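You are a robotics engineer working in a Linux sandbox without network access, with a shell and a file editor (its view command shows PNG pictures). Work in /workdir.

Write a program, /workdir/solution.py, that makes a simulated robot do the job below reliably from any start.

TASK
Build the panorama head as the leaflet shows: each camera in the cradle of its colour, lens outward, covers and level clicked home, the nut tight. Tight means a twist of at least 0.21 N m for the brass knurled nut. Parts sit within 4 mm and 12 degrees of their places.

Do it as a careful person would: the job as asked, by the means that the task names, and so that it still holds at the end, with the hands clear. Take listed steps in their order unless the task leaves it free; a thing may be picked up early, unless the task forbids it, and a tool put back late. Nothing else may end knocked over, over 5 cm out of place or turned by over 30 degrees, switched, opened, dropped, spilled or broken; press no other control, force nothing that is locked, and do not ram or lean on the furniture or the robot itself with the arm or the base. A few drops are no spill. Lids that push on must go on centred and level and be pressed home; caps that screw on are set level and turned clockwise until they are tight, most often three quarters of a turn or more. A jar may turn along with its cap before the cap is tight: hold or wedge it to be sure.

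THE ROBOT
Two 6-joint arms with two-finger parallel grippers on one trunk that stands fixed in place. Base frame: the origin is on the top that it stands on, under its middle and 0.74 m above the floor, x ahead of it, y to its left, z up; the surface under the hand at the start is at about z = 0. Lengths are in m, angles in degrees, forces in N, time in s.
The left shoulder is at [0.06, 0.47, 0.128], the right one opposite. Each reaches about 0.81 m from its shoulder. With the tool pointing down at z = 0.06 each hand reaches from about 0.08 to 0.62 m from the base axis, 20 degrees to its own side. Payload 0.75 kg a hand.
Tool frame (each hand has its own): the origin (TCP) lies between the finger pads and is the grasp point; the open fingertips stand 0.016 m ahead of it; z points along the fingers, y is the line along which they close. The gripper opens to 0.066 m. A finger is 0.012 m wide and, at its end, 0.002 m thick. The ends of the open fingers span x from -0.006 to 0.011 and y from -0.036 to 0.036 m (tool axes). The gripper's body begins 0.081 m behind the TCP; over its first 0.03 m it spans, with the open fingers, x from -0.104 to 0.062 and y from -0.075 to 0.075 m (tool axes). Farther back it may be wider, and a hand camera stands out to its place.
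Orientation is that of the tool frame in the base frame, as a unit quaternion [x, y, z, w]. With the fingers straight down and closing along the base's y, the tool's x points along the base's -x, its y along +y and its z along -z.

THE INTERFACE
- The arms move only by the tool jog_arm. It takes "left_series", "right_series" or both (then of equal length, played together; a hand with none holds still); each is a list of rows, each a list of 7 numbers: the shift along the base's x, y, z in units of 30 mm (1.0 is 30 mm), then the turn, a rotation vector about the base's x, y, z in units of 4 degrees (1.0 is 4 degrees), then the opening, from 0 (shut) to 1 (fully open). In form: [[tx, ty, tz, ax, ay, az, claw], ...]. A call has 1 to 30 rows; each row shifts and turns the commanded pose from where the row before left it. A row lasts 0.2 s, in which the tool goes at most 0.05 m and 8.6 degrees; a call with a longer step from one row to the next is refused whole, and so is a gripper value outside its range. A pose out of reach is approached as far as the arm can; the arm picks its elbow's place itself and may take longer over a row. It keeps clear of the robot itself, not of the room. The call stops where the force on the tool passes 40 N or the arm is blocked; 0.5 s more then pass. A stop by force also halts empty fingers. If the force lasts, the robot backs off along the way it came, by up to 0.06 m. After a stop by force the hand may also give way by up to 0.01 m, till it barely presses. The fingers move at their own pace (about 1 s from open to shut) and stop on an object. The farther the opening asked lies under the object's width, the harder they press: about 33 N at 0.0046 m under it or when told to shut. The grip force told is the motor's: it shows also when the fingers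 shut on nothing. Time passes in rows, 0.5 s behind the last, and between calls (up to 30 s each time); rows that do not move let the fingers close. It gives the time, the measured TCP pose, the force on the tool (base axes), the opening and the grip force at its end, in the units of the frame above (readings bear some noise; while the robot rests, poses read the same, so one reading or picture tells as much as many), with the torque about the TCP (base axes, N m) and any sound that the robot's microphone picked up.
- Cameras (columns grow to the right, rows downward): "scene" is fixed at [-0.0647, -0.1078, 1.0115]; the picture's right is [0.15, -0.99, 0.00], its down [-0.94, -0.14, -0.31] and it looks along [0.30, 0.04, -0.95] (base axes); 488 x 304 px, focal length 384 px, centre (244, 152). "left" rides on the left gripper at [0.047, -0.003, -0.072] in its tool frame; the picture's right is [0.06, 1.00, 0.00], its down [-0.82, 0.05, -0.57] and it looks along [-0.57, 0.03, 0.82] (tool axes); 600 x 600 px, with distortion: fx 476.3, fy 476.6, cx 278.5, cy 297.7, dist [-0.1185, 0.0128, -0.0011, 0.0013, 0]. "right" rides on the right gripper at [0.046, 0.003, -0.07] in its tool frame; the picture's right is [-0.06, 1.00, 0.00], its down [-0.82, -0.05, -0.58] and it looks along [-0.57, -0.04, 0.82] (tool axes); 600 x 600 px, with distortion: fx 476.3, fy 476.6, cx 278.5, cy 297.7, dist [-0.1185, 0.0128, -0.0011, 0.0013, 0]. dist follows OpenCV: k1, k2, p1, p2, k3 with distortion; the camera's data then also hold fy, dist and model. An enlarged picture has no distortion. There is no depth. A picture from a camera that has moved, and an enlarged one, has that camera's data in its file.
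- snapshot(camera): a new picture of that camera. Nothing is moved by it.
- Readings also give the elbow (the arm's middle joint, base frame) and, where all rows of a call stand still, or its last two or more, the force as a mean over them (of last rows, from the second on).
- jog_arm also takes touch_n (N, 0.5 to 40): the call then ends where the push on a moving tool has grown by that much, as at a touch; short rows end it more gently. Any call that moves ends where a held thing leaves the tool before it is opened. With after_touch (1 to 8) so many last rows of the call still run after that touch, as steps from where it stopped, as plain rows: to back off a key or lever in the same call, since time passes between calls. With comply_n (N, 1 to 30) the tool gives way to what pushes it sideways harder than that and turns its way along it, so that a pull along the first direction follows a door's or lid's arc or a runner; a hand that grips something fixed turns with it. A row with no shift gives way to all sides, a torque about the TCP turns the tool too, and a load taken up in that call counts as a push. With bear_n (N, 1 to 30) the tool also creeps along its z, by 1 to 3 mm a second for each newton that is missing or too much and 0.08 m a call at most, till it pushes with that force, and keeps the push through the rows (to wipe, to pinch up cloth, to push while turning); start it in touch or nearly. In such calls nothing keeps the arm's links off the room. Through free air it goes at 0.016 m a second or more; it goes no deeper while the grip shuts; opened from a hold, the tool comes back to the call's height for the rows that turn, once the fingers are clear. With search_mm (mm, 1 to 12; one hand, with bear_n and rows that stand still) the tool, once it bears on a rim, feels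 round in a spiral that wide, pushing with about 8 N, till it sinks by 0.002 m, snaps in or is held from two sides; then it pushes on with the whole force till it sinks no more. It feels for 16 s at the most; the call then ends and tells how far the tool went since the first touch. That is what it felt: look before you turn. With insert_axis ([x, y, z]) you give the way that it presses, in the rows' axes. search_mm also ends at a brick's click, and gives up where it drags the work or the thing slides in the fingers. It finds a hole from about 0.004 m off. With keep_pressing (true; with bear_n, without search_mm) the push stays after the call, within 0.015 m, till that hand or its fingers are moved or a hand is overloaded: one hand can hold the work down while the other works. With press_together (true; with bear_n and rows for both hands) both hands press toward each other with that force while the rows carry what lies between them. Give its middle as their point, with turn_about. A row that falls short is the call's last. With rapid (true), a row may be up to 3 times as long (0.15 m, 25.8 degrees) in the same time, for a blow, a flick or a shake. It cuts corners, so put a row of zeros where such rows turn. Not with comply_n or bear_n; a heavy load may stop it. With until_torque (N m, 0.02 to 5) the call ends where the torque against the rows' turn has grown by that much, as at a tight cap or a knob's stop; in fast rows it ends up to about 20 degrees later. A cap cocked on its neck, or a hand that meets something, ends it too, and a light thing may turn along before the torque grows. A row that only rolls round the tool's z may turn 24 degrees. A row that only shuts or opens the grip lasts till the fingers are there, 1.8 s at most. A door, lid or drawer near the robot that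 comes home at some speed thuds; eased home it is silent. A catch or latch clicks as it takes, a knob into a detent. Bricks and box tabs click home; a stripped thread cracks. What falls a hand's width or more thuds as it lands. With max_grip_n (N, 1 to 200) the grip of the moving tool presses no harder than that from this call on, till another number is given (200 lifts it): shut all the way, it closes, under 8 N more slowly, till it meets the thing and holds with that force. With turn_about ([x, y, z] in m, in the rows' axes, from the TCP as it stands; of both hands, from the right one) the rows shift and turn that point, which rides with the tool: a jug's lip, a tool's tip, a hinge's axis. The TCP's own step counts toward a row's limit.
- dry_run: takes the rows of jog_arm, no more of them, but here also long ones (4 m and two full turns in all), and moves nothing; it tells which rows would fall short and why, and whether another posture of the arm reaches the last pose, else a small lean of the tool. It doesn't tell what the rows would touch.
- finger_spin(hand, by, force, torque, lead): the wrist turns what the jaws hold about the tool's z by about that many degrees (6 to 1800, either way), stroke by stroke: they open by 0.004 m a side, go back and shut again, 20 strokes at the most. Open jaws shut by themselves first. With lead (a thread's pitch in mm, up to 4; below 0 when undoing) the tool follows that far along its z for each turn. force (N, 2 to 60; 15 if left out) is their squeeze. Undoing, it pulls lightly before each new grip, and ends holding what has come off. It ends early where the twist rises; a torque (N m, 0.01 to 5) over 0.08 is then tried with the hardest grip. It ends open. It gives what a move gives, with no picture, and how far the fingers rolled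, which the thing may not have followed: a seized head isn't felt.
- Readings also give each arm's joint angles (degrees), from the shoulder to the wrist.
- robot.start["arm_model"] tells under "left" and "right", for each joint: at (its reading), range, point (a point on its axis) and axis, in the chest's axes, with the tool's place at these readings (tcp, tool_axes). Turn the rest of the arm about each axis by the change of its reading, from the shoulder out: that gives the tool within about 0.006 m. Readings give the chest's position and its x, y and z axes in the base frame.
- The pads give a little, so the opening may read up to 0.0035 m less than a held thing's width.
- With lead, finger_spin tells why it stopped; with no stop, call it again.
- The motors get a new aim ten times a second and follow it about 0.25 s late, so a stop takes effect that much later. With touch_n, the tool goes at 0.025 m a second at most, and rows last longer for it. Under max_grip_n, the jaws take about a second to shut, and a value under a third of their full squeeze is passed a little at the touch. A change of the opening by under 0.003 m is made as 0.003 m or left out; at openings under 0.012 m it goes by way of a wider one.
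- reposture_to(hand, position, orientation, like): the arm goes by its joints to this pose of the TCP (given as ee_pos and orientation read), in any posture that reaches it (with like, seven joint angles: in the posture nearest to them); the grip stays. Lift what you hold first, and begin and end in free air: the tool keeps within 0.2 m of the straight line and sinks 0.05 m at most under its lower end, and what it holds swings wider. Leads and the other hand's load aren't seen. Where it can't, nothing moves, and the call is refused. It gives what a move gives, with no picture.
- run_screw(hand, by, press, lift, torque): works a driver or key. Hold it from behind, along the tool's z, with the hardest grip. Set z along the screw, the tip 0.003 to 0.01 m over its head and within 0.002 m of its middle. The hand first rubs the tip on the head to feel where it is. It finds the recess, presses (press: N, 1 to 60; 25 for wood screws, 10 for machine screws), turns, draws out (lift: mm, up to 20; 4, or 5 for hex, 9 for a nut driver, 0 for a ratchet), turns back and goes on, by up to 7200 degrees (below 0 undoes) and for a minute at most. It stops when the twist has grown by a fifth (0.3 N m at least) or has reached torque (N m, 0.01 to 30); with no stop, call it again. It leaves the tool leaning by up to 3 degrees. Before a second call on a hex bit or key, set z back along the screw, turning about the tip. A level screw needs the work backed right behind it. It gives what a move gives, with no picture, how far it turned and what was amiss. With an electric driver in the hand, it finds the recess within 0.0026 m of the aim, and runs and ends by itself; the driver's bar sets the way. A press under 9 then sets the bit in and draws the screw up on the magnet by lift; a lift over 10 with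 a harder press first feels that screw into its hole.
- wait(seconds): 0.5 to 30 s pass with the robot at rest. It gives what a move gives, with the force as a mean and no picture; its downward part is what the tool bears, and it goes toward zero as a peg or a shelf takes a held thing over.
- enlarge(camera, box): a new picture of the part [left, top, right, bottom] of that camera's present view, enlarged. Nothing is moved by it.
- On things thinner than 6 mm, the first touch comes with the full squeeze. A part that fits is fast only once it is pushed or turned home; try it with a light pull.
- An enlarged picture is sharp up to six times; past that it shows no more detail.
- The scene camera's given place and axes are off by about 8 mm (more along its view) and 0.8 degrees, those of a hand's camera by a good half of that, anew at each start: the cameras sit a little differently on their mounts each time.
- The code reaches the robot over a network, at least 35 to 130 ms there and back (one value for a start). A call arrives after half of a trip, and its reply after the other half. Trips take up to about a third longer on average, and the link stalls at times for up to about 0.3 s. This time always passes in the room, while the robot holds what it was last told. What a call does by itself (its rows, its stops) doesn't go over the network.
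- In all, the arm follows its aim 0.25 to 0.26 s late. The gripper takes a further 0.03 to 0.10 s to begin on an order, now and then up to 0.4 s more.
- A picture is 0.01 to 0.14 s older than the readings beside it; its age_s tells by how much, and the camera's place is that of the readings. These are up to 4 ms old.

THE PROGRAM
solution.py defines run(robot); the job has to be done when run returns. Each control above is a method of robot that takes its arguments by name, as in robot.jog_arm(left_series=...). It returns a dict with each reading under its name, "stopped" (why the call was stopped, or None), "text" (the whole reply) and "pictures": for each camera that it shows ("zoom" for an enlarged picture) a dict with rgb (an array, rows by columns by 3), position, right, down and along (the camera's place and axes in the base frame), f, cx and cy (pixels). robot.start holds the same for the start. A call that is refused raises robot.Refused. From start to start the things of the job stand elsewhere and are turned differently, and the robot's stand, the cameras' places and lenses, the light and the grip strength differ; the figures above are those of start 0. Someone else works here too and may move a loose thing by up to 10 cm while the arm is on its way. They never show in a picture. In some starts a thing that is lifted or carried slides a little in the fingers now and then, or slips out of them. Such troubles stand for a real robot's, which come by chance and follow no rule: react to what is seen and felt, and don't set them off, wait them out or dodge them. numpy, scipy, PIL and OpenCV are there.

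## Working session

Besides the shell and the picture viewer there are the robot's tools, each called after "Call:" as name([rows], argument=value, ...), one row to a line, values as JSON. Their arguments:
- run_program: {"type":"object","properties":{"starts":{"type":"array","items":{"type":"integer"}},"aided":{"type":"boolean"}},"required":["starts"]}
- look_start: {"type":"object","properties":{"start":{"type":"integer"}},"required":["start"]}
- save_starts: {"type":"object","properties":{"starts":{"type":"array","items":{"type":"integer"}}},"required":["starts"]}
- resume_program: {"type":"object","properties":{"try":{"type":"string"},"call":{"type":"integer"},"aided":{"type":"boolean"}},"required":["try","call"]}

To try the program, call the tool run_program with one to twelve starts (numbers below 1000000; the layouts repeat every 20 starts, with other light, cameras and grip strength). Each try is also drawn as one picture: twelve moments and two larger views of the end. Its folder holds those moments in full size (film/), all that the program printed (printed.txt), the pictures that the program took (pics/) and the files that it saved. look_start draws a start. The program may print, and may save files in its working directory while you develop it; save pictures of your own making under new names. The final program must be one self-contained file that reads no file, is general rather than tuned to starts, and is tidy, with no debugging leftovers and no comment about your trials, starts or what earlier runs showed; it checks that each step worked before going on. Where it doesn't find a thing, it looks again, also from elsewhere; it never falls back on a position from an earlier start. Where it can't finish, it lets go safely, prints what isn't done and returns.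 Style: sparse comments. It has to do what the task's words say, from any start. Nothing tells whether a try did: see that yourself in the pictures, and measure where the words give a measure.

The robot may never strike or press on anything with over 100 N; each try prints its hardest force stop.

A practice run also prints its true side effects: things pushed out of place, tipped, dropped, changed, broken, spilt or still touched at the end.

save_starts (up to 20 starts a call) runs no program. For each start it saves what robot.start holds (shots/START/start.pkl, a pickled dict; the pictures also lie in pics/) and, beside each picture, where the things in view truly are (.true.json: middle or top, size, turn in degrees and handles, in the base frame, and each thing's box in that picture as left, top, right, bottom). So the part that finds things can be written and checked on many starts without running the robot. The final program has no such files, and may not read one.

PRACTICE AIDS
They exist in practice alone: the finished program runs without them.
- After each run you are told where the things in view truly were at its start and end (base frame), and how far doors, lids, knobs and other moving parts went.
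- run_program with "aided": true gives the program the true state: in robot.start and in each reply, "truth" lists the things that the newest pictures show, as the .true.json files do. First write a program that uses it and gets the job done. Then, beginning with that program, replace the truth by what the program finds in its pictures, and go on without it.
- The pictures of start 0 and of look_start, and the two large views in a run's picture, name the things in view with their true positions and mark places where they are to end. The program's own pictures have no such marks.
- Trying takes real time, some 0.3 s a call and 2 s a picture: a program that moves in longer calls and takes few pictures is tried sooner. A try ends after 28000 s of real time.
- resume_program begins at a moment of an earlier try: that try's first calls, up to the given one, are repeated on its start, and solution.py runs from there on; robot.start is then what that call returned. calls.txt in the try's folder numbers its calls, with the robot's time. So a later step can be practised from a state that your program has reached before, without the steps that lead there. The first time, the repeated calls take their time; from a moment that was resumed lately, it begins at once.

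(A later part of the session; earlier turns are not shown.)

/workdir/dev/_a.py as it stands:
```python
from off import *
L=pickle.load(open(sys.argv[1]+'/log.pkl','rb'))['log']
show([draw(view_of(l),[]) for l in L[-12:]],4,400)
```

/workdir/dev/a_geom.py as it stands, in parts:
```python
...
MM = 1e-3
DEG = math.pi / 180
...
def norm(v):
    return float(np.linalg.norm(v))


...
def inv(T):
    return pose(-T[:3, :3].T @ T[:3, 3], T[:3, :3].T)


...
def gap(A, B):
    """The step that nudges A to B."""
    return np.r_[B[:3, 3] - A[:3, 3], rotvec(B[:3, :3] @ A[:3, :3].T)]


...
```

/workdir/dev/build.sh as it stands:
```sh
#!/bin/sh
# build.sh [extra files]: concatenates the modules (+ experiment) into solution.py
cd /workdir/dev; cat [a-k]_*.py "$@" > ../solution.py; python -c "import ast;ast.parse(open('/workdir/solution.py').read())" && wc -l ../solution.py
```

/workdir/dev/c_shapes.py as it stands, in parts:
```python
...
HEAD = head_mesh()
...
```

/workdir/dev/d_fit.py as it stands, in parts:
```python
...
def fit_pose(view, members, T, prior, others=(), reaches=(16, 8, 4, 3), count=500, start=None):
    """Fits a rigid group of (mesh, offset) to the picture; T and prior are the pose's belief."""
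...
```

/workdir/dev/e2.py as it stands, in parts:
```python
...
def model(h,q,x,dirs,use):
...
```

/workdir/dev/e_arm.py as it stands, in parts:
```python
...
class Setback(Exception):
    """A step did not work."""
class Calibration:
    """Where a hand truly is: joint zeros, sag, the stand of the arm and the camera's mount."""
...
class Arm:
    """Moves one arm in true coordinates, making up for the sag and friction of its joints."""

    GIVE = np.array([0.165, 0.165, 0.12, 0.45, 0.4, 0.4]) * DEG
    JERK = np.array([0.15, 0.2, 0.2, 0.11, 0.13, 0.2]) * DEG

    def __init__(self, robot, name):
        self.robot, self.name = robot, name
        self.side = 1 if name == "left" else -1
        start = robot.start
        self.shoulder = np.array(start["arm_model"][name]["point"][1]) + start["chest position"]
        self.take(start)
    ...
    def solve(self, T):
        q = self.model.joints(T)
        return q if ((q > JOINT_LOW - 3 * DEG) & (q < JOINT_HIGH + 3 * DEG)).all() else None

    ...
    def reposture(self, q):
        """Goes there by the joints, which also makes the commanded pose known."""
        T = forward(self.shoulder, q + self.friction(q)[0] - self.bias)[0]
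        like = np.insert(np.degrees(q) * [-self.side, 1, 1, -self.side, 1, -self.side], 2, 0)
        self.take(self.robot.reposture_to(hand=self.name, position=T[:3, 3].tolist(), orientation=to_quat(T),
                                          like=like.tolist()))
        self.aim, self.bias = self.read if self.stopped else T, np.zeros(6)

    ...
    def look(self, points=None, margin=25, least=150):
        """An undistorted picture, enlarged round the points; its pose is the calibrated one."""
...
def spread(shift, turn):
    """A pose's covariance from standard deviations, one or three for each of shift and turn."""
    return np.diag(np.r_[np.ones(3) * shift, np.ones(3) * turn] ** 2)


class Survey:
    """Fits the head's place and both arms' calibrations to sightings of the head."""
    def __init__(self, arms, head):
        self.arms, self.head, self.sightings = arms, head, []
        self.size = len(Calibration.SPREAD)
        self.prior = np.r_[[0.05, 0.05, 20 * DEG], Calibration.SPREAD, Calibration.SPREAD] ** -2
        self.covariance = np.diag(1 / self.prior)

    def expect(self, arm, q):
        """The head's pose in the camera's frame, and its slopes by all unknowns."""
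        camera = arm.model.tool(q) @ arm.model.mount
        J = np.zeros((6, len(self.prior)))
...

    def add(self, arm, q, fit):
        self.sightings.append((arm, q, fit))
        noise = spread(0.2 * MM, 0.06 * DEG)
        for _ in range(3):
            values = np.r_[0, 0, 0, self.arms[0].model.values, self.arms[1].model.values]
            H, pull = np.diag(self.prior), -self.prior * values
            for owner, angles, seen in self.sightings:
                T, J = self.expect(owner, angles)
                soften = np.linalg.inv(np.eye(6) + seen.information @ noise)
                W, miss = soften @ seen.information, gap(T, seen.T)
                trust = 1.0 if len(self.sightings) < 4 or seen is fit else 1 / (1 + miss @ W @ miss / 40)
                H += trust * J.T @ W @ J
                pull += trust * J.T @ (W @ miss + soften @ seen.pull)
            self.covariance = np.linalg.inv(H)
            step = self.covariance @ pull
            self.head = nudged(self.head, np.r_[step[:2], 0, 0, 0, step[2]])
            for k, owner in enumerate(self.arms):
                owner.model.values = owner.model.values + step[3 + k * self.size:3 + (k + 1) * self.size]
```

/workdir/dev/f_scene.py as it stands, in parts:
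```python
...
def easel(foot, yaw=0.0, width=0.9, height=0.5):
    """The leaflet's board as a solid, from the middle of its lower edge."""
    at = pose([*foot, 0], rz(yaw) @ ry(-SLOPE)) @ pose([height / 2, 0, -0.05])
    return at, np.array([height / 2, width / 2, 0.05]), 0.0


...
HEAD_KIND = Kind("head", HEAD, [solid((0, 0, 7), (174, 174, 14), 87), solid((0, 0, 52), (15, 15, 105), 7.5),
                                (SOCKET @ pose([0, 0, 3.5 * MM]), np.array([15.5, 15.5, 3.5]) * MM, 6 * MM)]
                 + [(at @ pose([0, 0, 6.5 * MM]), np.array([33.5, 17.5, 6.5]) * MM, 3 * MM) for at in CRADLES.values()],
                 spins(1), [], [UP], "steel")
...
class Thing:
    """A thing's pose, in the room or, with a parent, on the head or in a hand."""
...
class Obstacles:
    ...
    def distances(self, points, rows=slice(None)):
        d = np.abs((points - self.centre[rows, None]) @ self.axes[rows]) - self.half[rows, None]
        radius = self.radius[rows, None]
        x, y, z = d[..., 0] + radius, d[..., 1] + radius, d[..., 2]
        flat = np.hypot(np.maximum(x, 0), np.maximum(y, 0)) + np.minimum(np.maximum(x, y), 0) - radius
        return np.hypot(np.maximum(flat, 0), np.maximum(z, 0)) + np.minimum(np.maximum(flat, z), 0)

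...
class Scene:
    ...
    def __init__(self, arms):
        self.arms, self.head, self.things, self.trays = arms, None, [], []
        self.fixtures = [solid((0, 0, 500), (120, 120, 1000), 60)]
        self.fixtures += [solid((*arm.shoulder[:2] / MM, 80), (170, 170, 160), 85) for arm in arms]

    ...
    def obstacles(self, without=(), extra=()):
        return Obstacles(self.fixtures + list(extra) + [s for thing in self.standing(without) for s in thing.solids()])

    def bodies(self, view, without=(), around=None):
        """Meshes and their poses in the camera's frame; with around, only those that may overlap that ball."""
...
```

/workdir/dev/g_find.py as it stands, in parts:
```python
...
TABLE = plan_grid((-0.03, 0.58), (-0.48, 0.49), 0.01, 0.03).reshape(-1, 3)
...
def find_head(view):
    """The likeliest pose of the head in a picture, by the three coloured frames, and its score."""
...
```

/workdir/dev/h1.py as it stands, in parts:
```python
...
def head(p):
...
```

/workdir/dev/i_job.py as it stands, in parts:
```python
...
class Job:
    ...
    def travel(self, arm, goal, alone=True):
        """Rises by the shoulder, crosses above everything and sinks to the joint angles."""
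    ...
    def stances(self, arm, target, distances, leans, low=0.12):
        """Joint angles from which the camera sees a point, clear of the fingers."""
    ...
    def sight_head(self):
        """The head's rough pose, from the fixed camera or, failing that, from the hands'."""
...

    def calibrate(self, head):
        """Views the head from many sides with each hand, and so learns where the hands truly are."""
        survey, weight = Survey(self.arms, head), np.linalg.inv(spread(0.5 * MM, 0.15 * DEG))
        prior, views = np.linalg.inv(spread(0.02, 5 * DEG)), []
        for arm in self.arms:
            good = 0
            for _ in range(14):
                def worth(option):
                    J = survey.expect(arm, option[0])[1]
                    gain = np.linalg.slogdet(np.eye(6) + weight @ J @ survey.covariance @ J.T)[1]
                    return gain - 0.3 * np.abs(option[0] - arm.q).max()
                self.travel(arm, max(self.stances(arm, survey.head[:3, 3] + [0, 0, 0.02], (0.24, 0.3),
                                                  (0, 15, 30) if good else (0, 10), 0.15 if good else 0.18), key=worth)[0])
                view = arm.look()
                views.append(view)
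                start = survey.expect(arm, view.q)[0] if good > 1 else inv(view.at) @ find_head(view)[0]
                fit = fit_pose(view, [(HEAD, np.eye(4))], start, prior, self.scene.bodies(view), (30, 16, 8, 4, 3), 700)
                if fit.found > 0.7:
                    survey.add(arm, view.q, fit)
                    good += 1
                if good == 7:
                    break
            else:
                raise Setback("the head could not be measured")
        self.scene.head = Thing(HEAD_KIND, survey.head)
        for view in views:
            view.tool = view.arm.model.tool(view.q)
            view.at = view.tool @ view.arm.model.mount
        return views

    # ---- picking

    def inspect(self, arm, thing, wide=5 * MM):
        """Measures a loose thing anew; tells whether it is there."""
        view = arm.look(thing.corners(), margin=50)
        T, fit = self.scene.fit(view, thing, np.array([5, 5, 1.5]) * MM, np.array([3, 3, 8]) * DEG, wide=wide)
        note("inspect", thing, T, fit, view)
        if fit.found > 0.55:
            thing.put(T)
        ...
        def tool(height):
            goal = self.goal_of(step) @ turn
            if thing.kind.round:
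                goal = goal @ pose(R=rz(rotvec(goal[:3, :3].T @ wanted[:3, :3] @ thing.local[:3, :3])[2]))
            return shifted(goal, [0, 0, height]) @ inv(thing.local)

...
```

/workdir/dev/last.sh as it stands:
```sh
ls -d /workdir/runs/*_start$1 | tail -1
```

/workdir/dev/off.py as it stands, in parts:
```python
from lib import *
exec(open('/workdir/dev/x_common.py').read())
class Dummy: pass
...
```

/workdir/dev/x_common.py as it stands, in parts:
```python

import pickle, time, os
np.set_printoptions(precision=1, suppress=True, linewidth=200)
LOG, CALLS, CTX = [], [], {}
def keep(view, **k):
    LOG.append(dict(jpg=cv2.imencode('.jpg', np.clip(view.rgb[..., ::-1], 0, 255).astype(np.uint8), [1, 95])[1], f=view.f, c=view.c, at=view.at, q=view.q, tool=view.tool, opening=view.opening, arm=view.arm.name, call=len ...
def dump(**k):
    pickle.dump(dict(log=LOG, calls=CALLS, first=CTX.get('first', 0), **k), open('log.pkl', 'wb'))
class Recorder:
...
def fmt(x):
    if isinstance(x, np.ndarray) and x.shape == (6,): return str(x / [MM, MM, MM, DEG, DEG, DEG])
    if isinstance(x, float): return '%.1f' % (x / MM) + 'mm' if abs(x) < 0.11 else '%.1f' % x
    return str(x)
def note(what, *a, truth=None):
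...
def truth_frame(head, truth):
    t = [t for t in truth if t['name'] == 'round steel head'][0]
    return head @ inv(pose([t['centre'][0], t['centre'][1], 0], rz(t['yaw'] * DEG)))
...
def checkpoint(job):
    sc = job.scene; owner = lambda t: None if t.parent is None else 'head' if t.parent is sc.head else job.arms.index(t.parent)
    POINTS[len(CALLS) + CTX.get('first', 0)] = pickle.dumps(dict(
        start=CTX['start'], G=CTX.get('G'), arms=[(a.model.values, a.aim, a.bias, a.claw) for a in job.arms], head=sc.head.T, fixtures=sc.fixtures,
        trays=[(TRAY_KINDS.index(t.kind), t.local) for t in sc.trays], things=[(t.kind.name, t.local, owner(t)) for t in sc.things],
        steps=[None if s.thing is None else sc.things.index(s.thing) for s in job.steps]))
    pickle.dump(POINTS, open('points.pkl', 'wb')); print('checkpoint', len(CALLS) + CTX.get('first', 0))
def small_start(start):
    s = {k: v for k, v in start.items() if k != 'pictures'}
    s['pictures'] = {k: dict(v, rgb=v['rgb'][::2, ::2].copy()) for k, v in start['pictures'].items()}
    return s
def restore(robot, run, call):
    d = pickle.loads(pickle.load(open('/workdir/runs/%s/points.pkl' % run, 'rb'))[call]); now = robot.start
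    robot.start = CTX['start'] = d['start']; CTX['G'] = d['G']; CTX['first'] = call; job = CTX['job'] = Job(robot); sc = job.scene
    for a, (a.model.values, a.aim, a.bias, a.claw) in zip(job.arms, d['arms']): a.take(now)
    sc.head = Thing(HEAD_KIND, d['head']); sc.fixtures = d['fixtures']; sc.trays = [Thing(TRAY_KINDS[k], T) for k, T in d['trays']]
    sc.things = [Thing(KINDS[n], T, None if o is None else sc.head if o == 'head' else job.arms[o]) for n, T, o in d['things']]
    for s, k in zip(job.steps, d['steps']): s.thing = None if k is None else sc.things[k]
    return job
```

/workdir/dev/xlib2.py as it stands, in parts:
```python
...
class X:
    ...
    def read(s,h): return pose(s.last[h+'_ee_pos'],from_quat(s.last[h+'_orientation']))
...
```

View /workdir/pics/a.png

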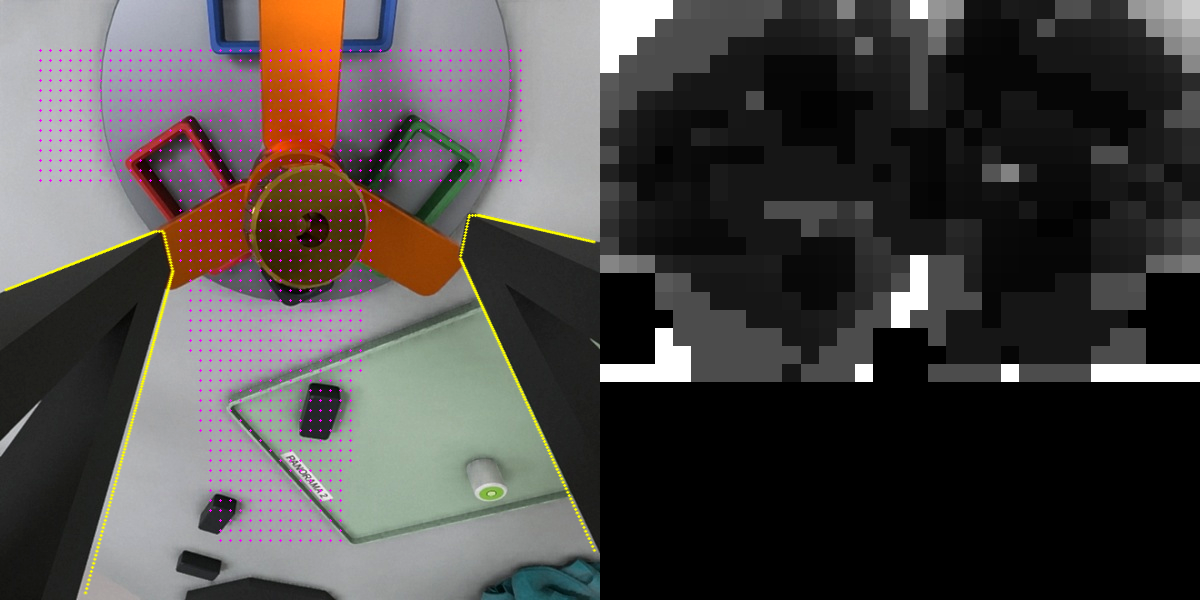

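```bash
cd /workdir
python - <<'E'
p='/workdir/dev/i_job.py'; s=open(p).read()
old=s[s.index('    def calibrate(self, head):'):s.index('    # ---- picking')]
new='''    def calibrate(self):
        """Views the head from many sides with each hand, and so learns where the hands truly are."""
        survey, views = Survey(self.arms, self.sight_head()), []
        self.scene.leaflet = easel([survey.head[0, 3] + 0.11, 0])
        weight, prior = np.linalg.inv(spread(0.5 * MM, 0.15 * DEG)), np.linalg.inv(spread(0.02, 5 * DEG))
        for arm in self.arms:
            good = misses = 0
            while good < 7:
                def worth(option):
                    J = survey.expect(arm, option[0])[1]
                    gain = np.linalg.slogdet(np.eye(6) + weight @ J @ survey.covariance @ J.T)[1]
                    tried = sum(view.arm is arm and norm(view.q - option[0]) < 25 * DEG for view in views)
                    return gain - 0.3 * np.abs(option[0] - arm.q).max() - 10 * tried
                self.travel(arm, max(self.stances(arm, survey.head[:3, 3] + [0, 0, 0.02], (0.24, 0.3),
                                                  (0, 15, 30) if good else (0, 10, 20), 0.15 if good else 0.18), key=worth)[0])
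                view = arm.look()
                start = survey.expect(arm, view.q)[0] if good > 1 else inv(view.at) @ find_head(view)[0]
                fit = fit_pose(view, [(HEAD, np.eye(4))], start, prior, self.scene.bodies(view), (30, 16, 8, 4, 3), 700)
                views.append(view)
                note("sighting", arm.name, fit.found, survey.surprise(arm, view.q, fit))
                if fit.found > 0.7 and survey.surprise(arm, view.q, fit) < 60:
                    survey.add(arm, view.q, fit)
                    good, misses = good + 1, 0
                elif (misses := misses + 1) == 3:
                    raise Setback("the head did not stay in sight")
        note("plausible", norm(np.r_[self.arms[0].model.values, self.arms[1].model.values] * survey.prior[3:] ** 0.5) ** 2)
        if sum(norm(arm.model.values / Calibration.SPREAD) ** 2 for arm in self.arms) > 100:
            raise Setback("the sightings of the head disagree")
        self.scene.head = Thing(HEAD_KIND, survey.head)
        for view in views:
            view.tool = view.arm.model.tool(view.q)
            view.at = view.tool @ view.arm.model.mount
        return views

'''
s=s.replace(old,new)
open(p,'w').write(s)
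p='/workdir/dev/e_arm.py'; s=open(p).read()
s=s.replace('''        self.covariance = np.diag(1 / self.prior)

''','''        self.covariance = np.diag(1 / self.prior)
        for arm in arms:
            arm.model.values = np.zeros(self.size)

''')
s=s.replace('''    def add(self, arm, q, fit):''','''    def surprise(self, arm, q, fit):
        """How unlikely a sighting is, as a squared number of standard deviations."""
        T, J = self.expect(arm, q)
        miss, doubt = gap(T, fit.T), J @ self.covariance @ J.T + spread(0.6 * MM, 0.2 * DEG)
        return float(miss @ np.linalg.solve(np.eye(6) + fit.information @ doubt, fit.information) @ miss)

    def add(self, arm, q, fit):''')
s=s.replace("GIVE = np.array([0.165, 0.165, 0.12, 0.45, 0.4, 0.4])","GIVE = np.array([0.165, 0.165, 0.12, 0.45, 0.4, 3.3])")
open(p,'w').write(s)
p='/workdir/dev/f_scene.py'; s=open(p).read()
s=s.replace('''self.trays = arms, None, [], []
''','''self.trays = arms, None, [], []
        self.leaflet = easel([0.55, 0])
''').replace("Obstacles(self.fixtures + list(extra) +","Obstacles(self.fixtures + [self.leaflet] + list(extra) +")
open(p,'w').write(s)
p='/workdir/dev/x_common.py'; s=open(p).read()
s=s.replace("fixtures=sc.fixtures,","fixtures=sc.fixtures, leaflet=sc.leaflet,").replace("sc.fixtures = d['fixtures'];","sc.fixtures = d['fixtures']; sc.leaflet = d.get('leaflet', sc.leaflet);")
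s=s.replace("if isinstance(x, float): return '%.1f' % (x / MM) + 'mm' if abs(x) < 0.11 else '%.1f' % x","if isinstance(x, float): return '%.1f' % (x / MM) + 'mm' if abs(x) < 0.11 else '%.2f' % x")
open(p,'w').write(s)
E
cat > dev/t10.py <<'E'


def run(robot):
    robot = Recorder(robot); job = CTX['job'] = Job(robot); CTX['start'] = small_start(robot.start)
    truth = robot.start['truth']; out = sys.stdout; sys.stdout = open('notes.txt', 'w')
    try:
        for arm in job.arms: arm.reposture(arm.q)
        for k in range(3):
            try: views = job.calibrate(); break
            except Setback as e: print('SETBACK', e, file=out)
        CTX['G'] = truth_frame(job.scene.head.T, robot.truth); checkpoint(job)
        need = (job.scene.obstacles().distances(TABLE)[:3].min(0) > 0) * 1.0
        for arm in job.arms[::-1]: views += list(job.survey(arm, need, 6))
        for v in views: keep(v)
    finally:
        sys.stdout.close(); sys.stdout = out
        dump(values=[a.model.values for a in job.arms], G=CTX.get('G'), truth=[t for c in CALLS for t in c[2].get('truth') or []][::-1] + truth)
E
sed -i 's/^import pickle, time, os$/import pickle, time, os, sys/' dev/x_common.py; sh dev/build.sh x_common.py t10.py
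```

```text
1637 ../solution.py
```

Call:
run_program(starts=[1,3,5,8,13,14,17,18,19], aided=true)

```text
start 1: the program ran to its end; ended at 153 s after 64 calls; force stops 0; side effects: none; picture: runs/022_start1/film.png
truly, at the start (base frame, m): round steel head middle [0.318, 0.0, 0.052], turned -90.0 degrees; red mini camera middle [0.204, 0.217, 0.026], turned -69.0 degrees; yellow power cell middle [0.31, 0.248, 0.021], turned 118.0 degrees; green mini camera middle [0.463, 0.282, 0.022], turned -82.0 degrees; yellow power cell middle [0.226, 0.144, 0.015], turned -57.0 degrees; blue mini camera middle [0.36, 0.28, 0.026], turned 69.0 degrees; yellow power cell middle [0.275, 0.233, 0.021], turned 99.0 degrees; silver spacer tube middle [0.298, -0.164, 0.033], turned -63.0 degrees; orange three-armed clamp middle [0.384, -0.235, 0.013], turned -90.0 degrees; black cell cover middle [0.273, -0.225, 0.011], turned -156.0 degrees; black cell cover middle [0.011, -0.24, 0.007], turned 71.0 degrees; black cell cover middle [0.111, -0.236, 0.007], turned -125.0 degrees; brass knurled nut middle [0.301, -0.306, 0.012], turned -69.0 degrees; white bubble level middle [0.238, -0.118, 0.011], turned -133.0 degrees; green camera tray middle [0.317, 0.235, 0.007], turned -78.0 degrees; green clamp parts tray middle [0.318, -0.235, 0.005], turned -90.0 degrees
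truly, at the end (base frame, m): round steel head middle [0.318, 0.0, 0.052], turned -90.0 degrees; red mini camera middle [0.204, 0.217, 0.026], turned -69.0 degrees; yellow power cell middle [0.31, 0.248, 0.021], turned 118.0 degrees; green mini camera middle [0.463, 0.282, 0.022], turned -82.0 degrees; yellow power cell middle [0.226, 0.144, 0.015], turned -57.0 degrees; blue mini camera middle [0.36, 0.28, 0.026], turned 69.0 degrees; yellow power cell middle [0.275, 0.233, 0.021], turned 99.0 degrees; silver spacer tube middle [0.298, -0.164, 0.033], turned -63.0 degrees; orange three-armed clamp middle [0.384, -0.235, 0.013], turned -90.0 degrees; black cell cover middle [0.273, -0.225, 0.011], turned -156.0 degrees; black cell cover middle [0.011, -0.24, 0.007], turned 71.0 degrees; black cell cover middle [0.111, -0.236, 0.007], turned -125.0 degrees; brass knurled nut middle [0.301, -0.306, 0.012], turned -69.0 degrees; white bubble level middle [0.238, -0.118, 0.011], turned -133.0 degrees; teal t-shirt middle [0.307, -0.556, 0.032], its own corners (two of the hem, then the upper outer ends) [[0.293, -0.471, 0.002], [0.311, -0.548, 0.001], [0.209, -0.604, 0.001], [0.381, -0.499, 0.001]], the middle of its top edge [0.279, -0.646, 0.002], 21% lying open; green clamp parts tray middle [0.318, -0.235, 0.005], turned -90.0 degrees

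start 3: the program ran to its end; ended at 171 s after 70 calls; force stops 0; side effects: none; picture: runs/022_start3/film.png
truly, at the start (base frame, m): round steel head middle [0.318, 0.05, 0.052], turned -90.0 degrees; red mini camera middle [0.241, 0.314, 0.026], turned -86.0 degrees; yellow power cell middle [0.374, 0.202, 0.021], turned 150.0 degrees; green mini camera middle [0.312, 0.312, 0.026], turned -118.0 degrees; yellow power cell middle [0.205, 0.249, 0.021], turned 95.0 degrees; blue mini camera middle [0.279, 0.245, 0.026], turned 96.0 degrees; yellow power cell middle [0.37, 0.255, 0.021], turned 177.0 degrees; silver spacer tube middle [0.288, -0.119, 0.033], turned -90.0 degrees; orange three-armed clamp middle [0.384, -0.185, 0.013], turned -90.0 degrees; black cell cover middle [0.28, -0.212, 0.011], turned -54.0 degrees; black cell cover middle [0.159, -0.16, 0.007], turned 50.0 degrees; black cell cover middle [0.036, -0.231, 0.007], turned 134.0 degrees; brass knurled nut middle [0.357, -0.301, 0.01], turned -158.0 degrees; white bubble level middle [0.435, -0.067, 0.011], turned 143.0 degrees; green camera tray middle [0.323, 0.278, 0.007], turned -86.0 degrees; green clamp parts tray middle [0.318, -0.185, 0.005], turned -90.0 degrees
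truly, at the end (base frame, m): round steel head middle [0.318, 0.05, 0.052], turned -90.0 degrees; red mini camera middle [0.241, 0.314, 0.026], turned -86.0 degrees; yellow power cell middle [0.374, 0.202, 0.021], turned 150.0 degrees; green mini camera middle [0.312, 0.312, 0.026], turned -118.0 degrees; yellow power cell middle [0.205, 0.249, 0.021], turned 95.0 degrees; blue mini camera middle [0.279, 0.245, 0.026], turned 96.0 degrees; yellow power cell middle [0.37, 0.255, 0.021], turned 177.0 degrees; silver spacer tube middle [0.288, -0.119, 0.033], turned -90.0 degrees; orange three-armed clamp middle [0.384, -0.185, 0.013], turned -90.0 degrees; black cell cover middle [0.28, -0.212, 0.011], turned -54.0 degrees; black cell cover middle [0.159, -0.16, 0.007], turned 50.0 degrees; black cell cover middle [0.036, -0.231, 0.007], turned 134.0 degrees; brass knurled nut middle [0.357, -0.301, 0.01], turned -158.0 degrees; white bubble level middle [0.435, -0.067, 0.011], turned 143.0 degrees; teal t-shirt middle [0.307, -0.506, 0.032], its own corners (two of the hem, then the upper outer ends) [[0.293, -0.421, 0.002], [0.311, -0.498, 0.001], [0.209, -0.554, 0.001], [0.381, -0.449, 0.001]], the middle of its top edge [0.279, -0.596, 0.002], 21% lying open; green clamp parts tray middle [0.318, -0.185, 0.005], turned -90.0 degrees

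start 5: the program ran to its end; ended at 155 s after 64 calls; force stops 0; side effects: none; picture: runs/022_start5/film.png
truly, at the start (base frame, m): round steel head middle [0.328, -0.071, 0.052], turned 86.0 degrees; red mini camera middle [0.31, 0.258, 0.026], turned -119.0 degrees; yellow power cell middle [0.245, 0.318, 0.017], turned -47.0 degrees; green mini camera middle [0.394, 0.242, 0.026], turned 110.0 degrees; yellow power cell middle [0.41, 0.154, 0.021], turned -29.0 degrees; blue mini camera middle [0.449, 0.225, 0.026], turned -94.0 degrees; yellow power cell middle [0.282, 0.181, 0.021], turned -175.0 degrees; silver spacer tube middle [0.323, -0.235, 0.033], turned -68.0 degrees; orange three-armed clamp middle [0.434, -0.285, 0.013], turned -90.0 degrees; black cell cover middle [0.276, -0.219, 0.011], turned -90.0 degrees; black cell cover middle [0.153, -0.355, 0.007], turned 153.0 degrees; black cell cover middle [0.261, -0.305, 0.011], turned 143.0 degrees; brass knurled nut middle [0.514, -0.183, 0.01], turned 115.0 degrees; white bubble level middle [0.22, -0.218, 0.011], turned -47.0 degrees; green clamp parts tray middle [0.368, -0.285, 0.005], turned -90.0 degrees; green camera tray middle [0.365, 0.189, 0.007], turned -94.0 degrees
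truly, at the end (base frame, m): round steel head middle [0.328, -0.071, 0.052], turned 86.0 degrees; red mini camera middle [0.31, 0.258, 0.026], turned -119.0 degrees; yellow power cell middle [0.245, 0.318, 0.017], turned -47.0 degrees; green mini camera middle [0.394, 0.242, 0.026], turned 110.0 degrees; yellow power cell middle [0.41, 0.154, 0.021], turned -29.0 degrees; blue mini camera middle [0.449, 0.225, 0.026], turned -94.0 degrees; yellow power cell middle [0.282, 0.181, 0.021], turned -175.0 degrees; silver spacer tube middle [0.323, -0.235, 0.033], turned -68.0 degrees; orange three-armed clamp middle [0.434, -0.285, 0.013], turned -90.0 degrees; black cell cover middle [0.276, -0.219, 0.011], turned -90.0 degrees; black cell cover middle [0.153, -0.355, 0.007], turned 153.0 degrees; black cell cover middle [0.261, -0.305, 0.011], turned 143.0 degrees; brass knurled nut middle [0.514, -0.183, 0.01], turned 115.0 degrees; white bubble level middle [0.22, -0.218, 0.011], turned -47.0 degrees; green clamp parts tray middle [0.368, -0.285, 0.005], turned -90.0 degrees; teal t-shirt middle [0.357, -0.606, 0.032], its own corners (two of the hem, then the upper outer ends) [[0.343, -0.521, 0.002], [0.361, -0.598, 0.001], [0.259, -0.654, 0.001], [0.431, -0.549, 0.001]], the middle of its top edge [0.329, -0.696, 0.002], 21% lying open

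start 8: the program ran to its end; ended at 150 s after 63 calls; force stops 0; side effects: none; picture: runs/022_start8/film.png
truly, at the start (base frame, m): round steel head middle [0.411, -0.006, 0.052], turned 86.0 degrees; red mini camera middle [0.291, 0.262, 0.026], turned 127.0 degrees; yellow power cell middle [0.22, 0.162, 0.017], turned 119.0 degrees; green mini camera middle [0.39, 0.292, 0.026], turned 92.0 degrees; yellow power cell middle [0.448, 0.116, 0.017], turned 179.0 degrees; blue mini camera middle [0.471, 0.246, 0.026], turned 119.0 degrees; yellow power cell middle [0.397, 0.222, 0.021], turned -61.0 degrees; silver spacer tube middle [0.333, -0.155, 0.033], turned 12.0 degrees; orange three-armed clamp middle [0.453, -0.251, 0.013], turned 155.0 degrees; black cell cover middle [0.276, -0.169, 0.011], turned -90.0 degrees; black cell cover middle [0.143, -0.2, 0.007], turned -14.0 degrees; black cell cover middle [0.168, -0.303, 0.007], turned 137.0 degrees; brass knurled nut middle [0.317, -0.319, 0.012], turned 57.0 degrees; white bubble level middle [0.348, -0.249, 0.015], turned 43.0 degrees; green clamp parts tray middle [0.368, -0.235, 0.005], turned -90.0 degrees; green camera tray middle [0.368, 0.235, 0.007], turned -90.0 degrees
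truly, at the end (base frame, m): round steel head middle [0.411, -0.006, 0.052], turned 86.0 degrees; red mini camera middle [0.291, 0.262, 0.026], turned 127.0 degrees; yellow power cell middle [0.22, 0.162, 0.017], turned 119.0 degrees; green mini camera middle [0.39, 0.292, 0.026], turned 92.0 degrees; yellow power cell middle [0.448, 0.116, 0.017], turned 179.0 degrees; blue mini camera middle [0.471, 0.246, 0.026], turned 119.0 degrees; yellow power cell middle [0.397, 0.222, 0.021], turned -61.0 degrees; silver spacer tube middle [0.333, -0.155, 0.033], turned 12.0 degrees; orange three-armed clamp middle [0.453, -0.251, 0.013], turned 155.0 degrees; black cell cover middle [0.276, -0.169, 0.011], turned -90.0 degrees; black cell cover middle [0.143, -0.2, 0.007], turned -14.0 degrees; black cell cover middle [0.168, -0.303, 0.007], turned 137.0 degrees; brass knurled nut middle [0.317, -0.319, 0.012], turned 57.0 degrees; white bubble level middle [0.348, -0.249, 0.015], turned 43.0 degrees; teal t-shirt middle [0.357, -0.556, 0.032], its own corners (two of the hem, then the upper outer ends) [[0.343, -0.471, 0.002], [0.361, -0.548, 0.001], [0.259, -0.604, 0.001], [0.431, -0.499, 0.001]], the middle of its top edge [0.329, -0.646, 0.002], 21% lying open; green clamp parts tray middle [0.368, -0.235, 0.005], turned -90.0 degrees

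start 13: the program ran to its end; ended at 242 s after 97 calls; force stops 0; side effects: none; picture: runs/022_start13/film.png
truly, at the start (base frame, m): round steel head middle [0.367, -0.028, 0.052], turned -94.0 degrees; red mini camera middle [0.208, 0.224, 0.026], turned -136.0 degrees; yellow power cell middle [0.282, 0.279, 0.021], turned -81.0 degrees; green mini camera middle [0.315, 0.19, 0.026], turned -36.0 degrees; yellow power cell middle [0.464, 0.201, 0.017], turned -87.0 degrees; blue mini camera middle [0.39, 0.238, 0.026], turned -91.0 degrees; yellow power cell middle [0.39, 0.138, 0.023], turned -91.0 degrees; silver spacer tube middle [0.288, -0.219, 0.033], turned -90.0 degrees; orange three-armed clamp middle [0.384, -0.285, 0.013], turned -90.0 degrees; black cell cover middle [0.244, -0.205, 0.011], turned -96.0 degrees; black cell cover middle [0.135, -0.298, 0.007], turned 30.0 degrees; black cell cover middle [0.021, -0.291, 0.007], turned -53.0 degrees; brass knurled nut middle [0.288, -0.351, 0.012], turned -90.0 degrees; white bubble level middle [0.288, -0.285, 0.015], turned -90.0 degrees; green camera tray middle [0.308, 0.198, 0.007], turned -91.0 degrees; green clamp parts tray middle [0.318, -0.285, 0.005], turned -90.0 degrees
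truly, at the end (base frame, m): round steel head middle [0.306, -0.024, 0.052], turned -91.0 degrees; red mini camera middle [0.208, 0.224, 0.026], turned -136.0 degrees; yellow power cell middle [0.282, 0.279, 0.021], turned -81.0 degrees; green mini camera middle [0.315, 0.19, 0.026], turned -36.0 degrees; yellow power cell middle [0.464, 0.201, 0.017], turned -87.0 degrees; blue mini camera middle [0.39, 0.238, 0.026], turned -91.0 degrees; yellow power cell middle [0.39, 0.138, 0.023], turned -91.0 degrees; silver spacer tube middle [0.288, -0.219, 0.033], turned -90.0 degrees; orange three-armed clamp middle [0.384, -0.285, 0.013], turned -90.0 degrees; black cell cover middle [0.244, -0.205, 0.011], turned -96.0 degrees; black cell cover middle [0.135, -0.298, 0.007], turned 30.0 degrees; black cell cover middle [0.021, -0.291, 0.007], turned -53.0 degrees; brass knurled nut middle [0.288, -0.351, 0.012], turned -90.0 degrees; white bubble level middle [0.288, -0.285, 0.015], turned -90.0 degrees; green clamp parts tray middle [0.318, -0.285, 0.005], turned -90.0 degrees; teal t-shirt middle [0.307, -0.606, 0.032], its own corners (two of the hem, then the upper outer ends) [[0.293, -0.521, 0.002], [0.311, -0.598, 0.001], [0.209, -0.654, 0.001], [0.381, -0.549, 0.001]], the middle of its top edge [0.279, -0.696, 0.002], 21% lying open
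SETBACK the head did not stay in sight

start 14: the program ran to its end; ended at 151 s after 62 calls; force stops 0; side effects: none; picture: runs/022_start14/film.png
truly, at the start (base frame, m): round steel head middle [0.368, -0.05, 0.052], turned -90.0 degrees; red mini camera middle [0.251, 0.258, 0.026], turned -124.0 degrees; yellow power cell middle [0.273, 0.175, 0.021], turned -154.0 degrees; green mini camera middle [0.371, 0.212, 0.026], turned 74.0 degrees; yellow power cell middle [0.387, 0.292, 0.021], turned 10.0 degrees; blue mini camera middle [0.462, 0.205, 0.026], turned 80.0 degrees; yellow power cell middle [0.329, 0.155, 0.021], turned 14.0 degrees; silver spacer tube middle [0.276, -0.225, 0.033], turned -62.0 degrees; orange three-armed clamp middle [0.434, -0.285, 0.013], turned -90.0 degrees; black cell cover middle [0.347, -0.278, 0.011], turned -64.0 degrees; black cell cover middle [0.259, -0.29, 0.011], turned 58.0 degrees; black cell cover middle [0.137, -0.285, 0.007], turned 149.0 degrees; brass knurled nut middle [0.338, -0.351, 0.012], turned -90.0 degrees; white bubble level middle [0.429, -0.428, 0.011], turned -180.0 degrees; green camera tray middle [0.358, 0.2, 0.007], turned -89.0 degrees; green clamp parts tray middle [0.368, -0.285, 0.005], turned -90.0 degrees
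truly, at the end (base frame, m): round steel head middle [0.368, -0.05, 0.052], turned -90.0 degrees; red mini camera middle [0.251, 0.258, 0.026], turned -124.0 degrees; yellow power cell middle [0.273, 0.175, 0.021], turned -154.0 degrees; green mini camera middle [0.371, 0.212, 0.026], turned 74.0 degrees; yellow power cell middle [0.387, 0.292, 0.021], turned 10.0 degrees; blue mini camera middle [0.462, 0.205, 0.026], turned 80.0 degrees; yellow power cell middle [0.329, 0.155, 0.021], turned 14.0 degrees; silver spacer tube middle [0.276, -0.225, 0.033], turned -62.0 degrees; orange three-armed clamp middle [0.434, -0.285, 0.013], turned -90.0 degrees; black cell cover middle [0.347, -0.278, 0.011], turned -64.0 degrees; black cell cover middle [0.259, -0.29, 0.011], turned 58.0 degrees; black cell cover middle [0.137, -0.285, 0.007], turned 149.0 degrees; brass knurled nut middle [0.338, -0.351, 0.012], turned -90.0 degrees; white bubble level middle [0.429, -0.428, 0.011], turned -180.0 degrees; green clamp parts tray middle [0.368, -0.285, 0.005], turned -90.0 degrees; teal t-shirt middle [0.358, -0.606, 0.032], its own corners (two of the hem, then the upper outer ends) [[0.343, -0.52, 0.002], [0.361, -0.598, 0.001], [0.259, -0.654, 0.001], [0.432, -0.549, 0.001]], the middle of its top edge [0.33, -0.696, 0.002], 21% lying open

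start 17: the program ran to its end; ended at 240 s after 99 calls; force stops 0; side effects: none; picture: runs/022_start17/film.png
truly, at the start (base frame, m): round steel head middle [0.344, -0.009, 0.052], turned 173.0 degrees; red mini camera middle [0.287, 0.263, 0.026], turned -102.0 degrees; yellow power cell middle [0.258, 0.187, 0.021], turned 114.0 degrees; green mini camera middle [0.382, 0.297, 0.026], turned 114.0 degrees; yellow power cell middle [0.372, 0.177, 0.023], turned -90.0 degrees; blue mini camera middle [0.446, 0.26, 0.026], turned -70.0 degrees; yellow power cell middle [0.421, 0.352, 0.017], turned -5.0 degrees; silver spacer tube middle [0.333, -0.309, 0.033], turned 106.0 degrees; orange three-armed clamp middle [0.434, -0.235, 0.013], turned -90.0 degrees; black cell cover middle [0.313, -0.189, 0.011], turned 105.0 degrees; black cell cover middle [0.149, -0.21, 0.007], turned 64.0 degrees; black cell cover middle [0.15, -0.322, 0.007], turned 57.0 degrees; brass knurled nut middle [0.449, -0.352, 0.01], turned -135.0 degrees; white bubble level middle [0.484, -0.151, 0.015], turned -16.0 degrees; green clamp parts tray middle [0.368, -0.235, 0.005], turned -90.0 degrees; green camera tray middle [0.368, 0.235, 0.007], turned -90.0 degrees
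truly, at the end (base frame, m): round steel head middle [0.279, -0.006, 0.052], turned 170.0 degrees; red mini camera middle [0.287, 0.263, 0.026], turned -102.0 degrees; yellow power cell middle [0.258, 0.187, 0.021], turned 114.0 degrees; green mini camera middle [0.382, 0.297, 0.026], turned 114.0 degrees; yellow power cell middle [0.372, 0.177, 0.023], turned -90.0 degrees; blue mini camera middle [0.446, 0.26, 0.026], turned -70.0 degrees; yellow power cell middle [0.421, 0.352, 0.017], turned -5.0 degrees; silver spacer tube middle [0.333, -0.309, 0.033], turned 106.0 degrees; orange three-armed clamp middle [0.434, -0.235, 0.013], turned -90.0 degrees; black cell cover middle [0.313, -0.189, 0.011], turned 105.0 degrees; black cell cover middle [0.149, -0.21, 0.007], turned 64.0 degrees; black cell cover middle [0.15, -0.322, 0.007], turned 57.0 degrees; brass knurled nut middle [0.449, -0.352, 0.01], turned -135.0 degrees; white bubble level middle [0.484, -0.151, 0.015], turned -16.0 degrees; teal t-shirt middle [0.357, -0.556, 0.032], its own corners (two of the hem, then the upper outer ends) [[0.343, -0.471, 0.002], [0.361, -0.548, 0.001], [0.259, -0.604, 0.001], [0.431, -0.499, 0.001]], the middle of its top edge [0.329, -0.646, 0.002], 21% lying open; green clamp parts tray middle [0.368, -0.235, 0.005], turned -90.0 degrees
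SETBACK the head did not stay in sight

start 18: the program ran to its end; ended at 150 s after 61 calls; force stops 0; side effects: none; picture: runs/022_start18/film.png
truly, at the start (base frame, m): round steel head middle [0.368, 0.0, 0.052], turned -90.0 degrees; red mini camera middle [0.27, 0.293, 0.026], turned -118.0 degrees; yellow power cell middle [0.305, 0.217, 0.021], turned -10.0 degrees; green mini camera middle [0.45, 0.287, 0.026], turned -82.0 degrees; yellow power cell middle [0.421, 0.202, 0.021], turned 20.0 degrees; blue mini camera middle [0.537, 0.132, 0.022], turned 88.0 degrees; yellow power cell middle [0.251, 0.174, 0.021], turned -137.0 degrees; silver spacer tube middle [0.338, -0.169, 0.033], turned -90.0 degrees; orange three-armed clamp middle [0.434, -0.235, 0.013], turned -90.0 degrees; black cell cover middle [0.324, -0.244, 0.011], turned 35.0 degrees; black cell cover middle [0.263, -0.308, 0.011], turned -173.0 degrees; black cell cover middle [0.21, -0.246, 0.007], turned -116.0 degrees; brass knurled nut middle [0.448, -0.118, 0.01], turned 71.0 degrees; white bubble level middle [0.408, -0.321, 0.015], turned 147.0 degrees; green camera tray middle [0.368, 0.235, 0.007], turned -90.0 degrees; green clamp parts tray middle [0.368, -0.235, 0.005], turned -90.0 degrees
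truly, at the end (base frame, m): round steel head middle [0.368, 0.0, 0.052], turned -90.0 degrees; red mini camera middle [0.27, 0.293, 0.026], turned -118.0 degrees; yellow power cell middle [0.305, 0.217, 0.021], turned -10.0 degrees; green mini camera middle [0.45, 0.287, 0.026], turned -82.0 degrees; yellow power cell middle [0.421, 0.202, 0.021], turned 20.0 degrees; blue mini camera middle [0.537, 0.132, 0.022], turned 88.0 degrees; yellow power cell middle [0.251, 0.174, 0.021], turned -137.0 degrees; silver spacer tube middle [0.338, -0.169, 0.033], turned -90.0 degrees; orange three-armed clamp middle [0.434, -0.235, 0.013], turned -90.0 degrees; black cell cover middle [0.324, -0.244, 0.011], turned 35.0 degrees; black cell cover middle [0.263, -0.308, 0.011], turned -173.0 degrees; black cell cover middle [0.21, -0.246, 0.007], turned -116.0 degrees; brass knurled nut middle [0.448, -0.118, 0.01], turned 71.0 degrees; white bubble level middle [0.408, -0.321, 0.015], turned 147.0 degrees; teal t-shirt middle [0.357, -0.556, 0.032], its own corners (two of the hem, then the upper outer ends) [[0.343, -0.471, 0.002], [0.361, -0.548, 0.001], [0.259, -0.604, 0.001], [0.431, -0.499, 0.001]], the middle of its top edge [0.329, -0.646, 0.002], 21% lying open; green clamp parts tray middle [0.368, -0.235, 0.005], turned -90.0 degrees

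start 19: the program ran to its end; ended at 142 s after 63 calls; force stops 0; side effects: none; picture: runs/022_start19/film.png
truly, at the start (base frame, m): round steel head middle [0.368, 0.05, 0.052], turned -90.0 degrees; red mini camera middle [0.269, 0.311, 0.026], turned -75.0 degrees; yellow power cell middle [0.229, 0.293, 0.021], turned 120.0 degrees; green mini camera middle [0.338, 0.325, 0.026], turned 67.0 degrees; yellow power cell middle [0.41, 0.368, 0.021], turned 17.0 degrees; blue mini camera middle [0.429, 0.314, 0.026], turned 68.0 degrees; yellow power cell middle [0.256, 0.222, 0.021], turned 67.0 degrees; silver spacer tube middle [0.517, -0.153, 0.029], turned -164.0 degrees; orange three-armed clamp middle [0.434, -0.185, 0.013], turned -90.0 degrees; black cell cover middle [0.517, -0.213, 0.007], turned -96.0 degrees; black cell cover middle [0.252, -0.139, 0.011], turned -76.0 degrees; black cell cover middle [0.212, -0.298, 0.007], turned 3.0 degrees; brass knurled nut middle [0.352, -0.302, 0.01], turned 40.0 degrees; white bubble level middle [0.414, -0.272, 0.015], turned 94.0 degrees; green camera tray middle [0.356, 0.29, 0.007], turned -75.0 degrees; green clamp parts tray middle [0.368, -0.185, 0.005], turned -90.0 degrees
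truly, at the end (base frame, m): round steel head middle [0.368, 0.05, 0.052], turned -90.0 degrees; red mini camera middle [0.269, 0.311, 0.026], turned -75.0 degrees; yellow power cell middle [0.229, 0.293, 0.021], turned 120.0 degrees; green mini camera middle [0.338, 0.325, 0.026], turned 67.0 degrees; yellow power cell middle [0.41, 0.368, 0.021], turned 17.0 degrees; blue mini camera middle [0.429, 0.314, 0.026], turned 68.0 degrees; yellow power cell middle [0.256, 0.222, 0.021], turned 67.0 degrees; silver spacer tube middle [0.517, -0.153, 0.029], turned -164.0 degrees; orange three-armed clamp middle [0.434, -0.185, 0.013], turned -90.0 degrees; black cell cover middle [0.517, -0.213, 0.007], turned -96.0 degrees; black cell cover middle [0.252, -0.139, 0.011], turned -76.0 degrees; black cell cover middle [0.212, -0.298, 0.007], turned 3.0 degrees; brass knurled nut middle [0.352, -0.302, 0.01], turned 40.0 degrees; white bubble level middle [0.414, -0.272, 0.015], turned 94.0 degrees; teal t-shirt middle [0.358, -0.506, 0.032], its own corners (two of the hem, then the upper outer ends) [[0.343, -0.42, 0.002], [0.361, -0.498, 0.001], [0.259, -0.554, 0.001], [0.431, -0.449, 0.001]], the middle of its top edge [0.33, -0.596, 0.002], 21% lying open; green clamp parts tray middle [0.368, -0.185, 0.005], turned -90.0 degrees
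```

```bash
cd /workdir; for d in runs/022*; do echo $d $(grep -h -E "sighting" $d/notes.txt | awk '{printf "%s/%.0f ",substr($4,2),$5}') $(grep plaus $d/notes.txt); done; python dev/_a.py $(sh dev/last.sh 18)
```

```text
runs/022_start1 .90/1 .91/3 .94/1 .84/1 .98/1 .91/0 .97/1 .94/4 .92/1 .97/2 .98/1 .91/1 .97/0 .93/0 37 plausible 12.29
runs/022_start13 .96/1 .89/1 .89/2 .98/4 .92/1 .93/2 .95/1 .98/2 .92/1 .99/0 .98/1 .11/110 06.9mm/97 8.9mm/163 .97/3 .92/1 .95/1 .90/1 .98/1 .92/1 .99/1 .94/2 .92/1 .95/1 .97/1 .99/1 .98/1 .93/1 70 plausible 6.31
runs/022_start14 .89/2 .88/2 .96/1 .86/1 .88/1 .94/1 .87/0 .94/3 .90/2 .96/2 .93/0 .98/1 .93/1 .94/0 36 plausible 12.02
runs/022_start17 .87/1 .93/2 .88/1 .97/1 .93/0 .89/1 .95/0 .94/1 .92/1 .91/1 2.9mm/187 7.5mm/74 5.5mm/120 .84/1 .90/2 .95/1 .97/2 .87/1 .95/2 .84/0 .94/1 .97/1 .93/1 .97/1 .95/1 .97/1 .93/1 72 plausible 7.87
runs/022_start18 .90/1 .92/3 .97/0 .89/0 .92/0 .97/1 .92/0 .95/1 .90/1 .97/1 .97/1 .93/0 .98/1 .88/1 35 plausible 6.34
runs/022_start19 .83/3 .92/2 .96/3 .98/1 .82/1 .96/7 .90/4 .95/2 .93/1 .94/2 .95/2 .99/1 .94/0 .96/2 37 plausible 13.42
runs/022_start3 .87/2 .95/1 .97/1 .92/3 .88/1 .96/1 .94/1 .19/13 .25/24 .95/9 .97/3 .95/7 .98/2 .97/2 .92/1 .98/0 44 plausible 24.68
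runs/022_start5 .91/0 .87/3 .89/1 .90/40 .99/0 .89/0 .89/0 .93/4 .94/8 .96/5 .95/0 .98/46 .97/1 .94/0 38 plausible 20.46
runs/022_start8 .93/1 .89/0 .98/1 .92/1 .93/1 .93/0 .98/1 .92/2 .96/2 .93/1 .92/0 .99/1 .96/1 .99/1 38 plausible 8.14
```

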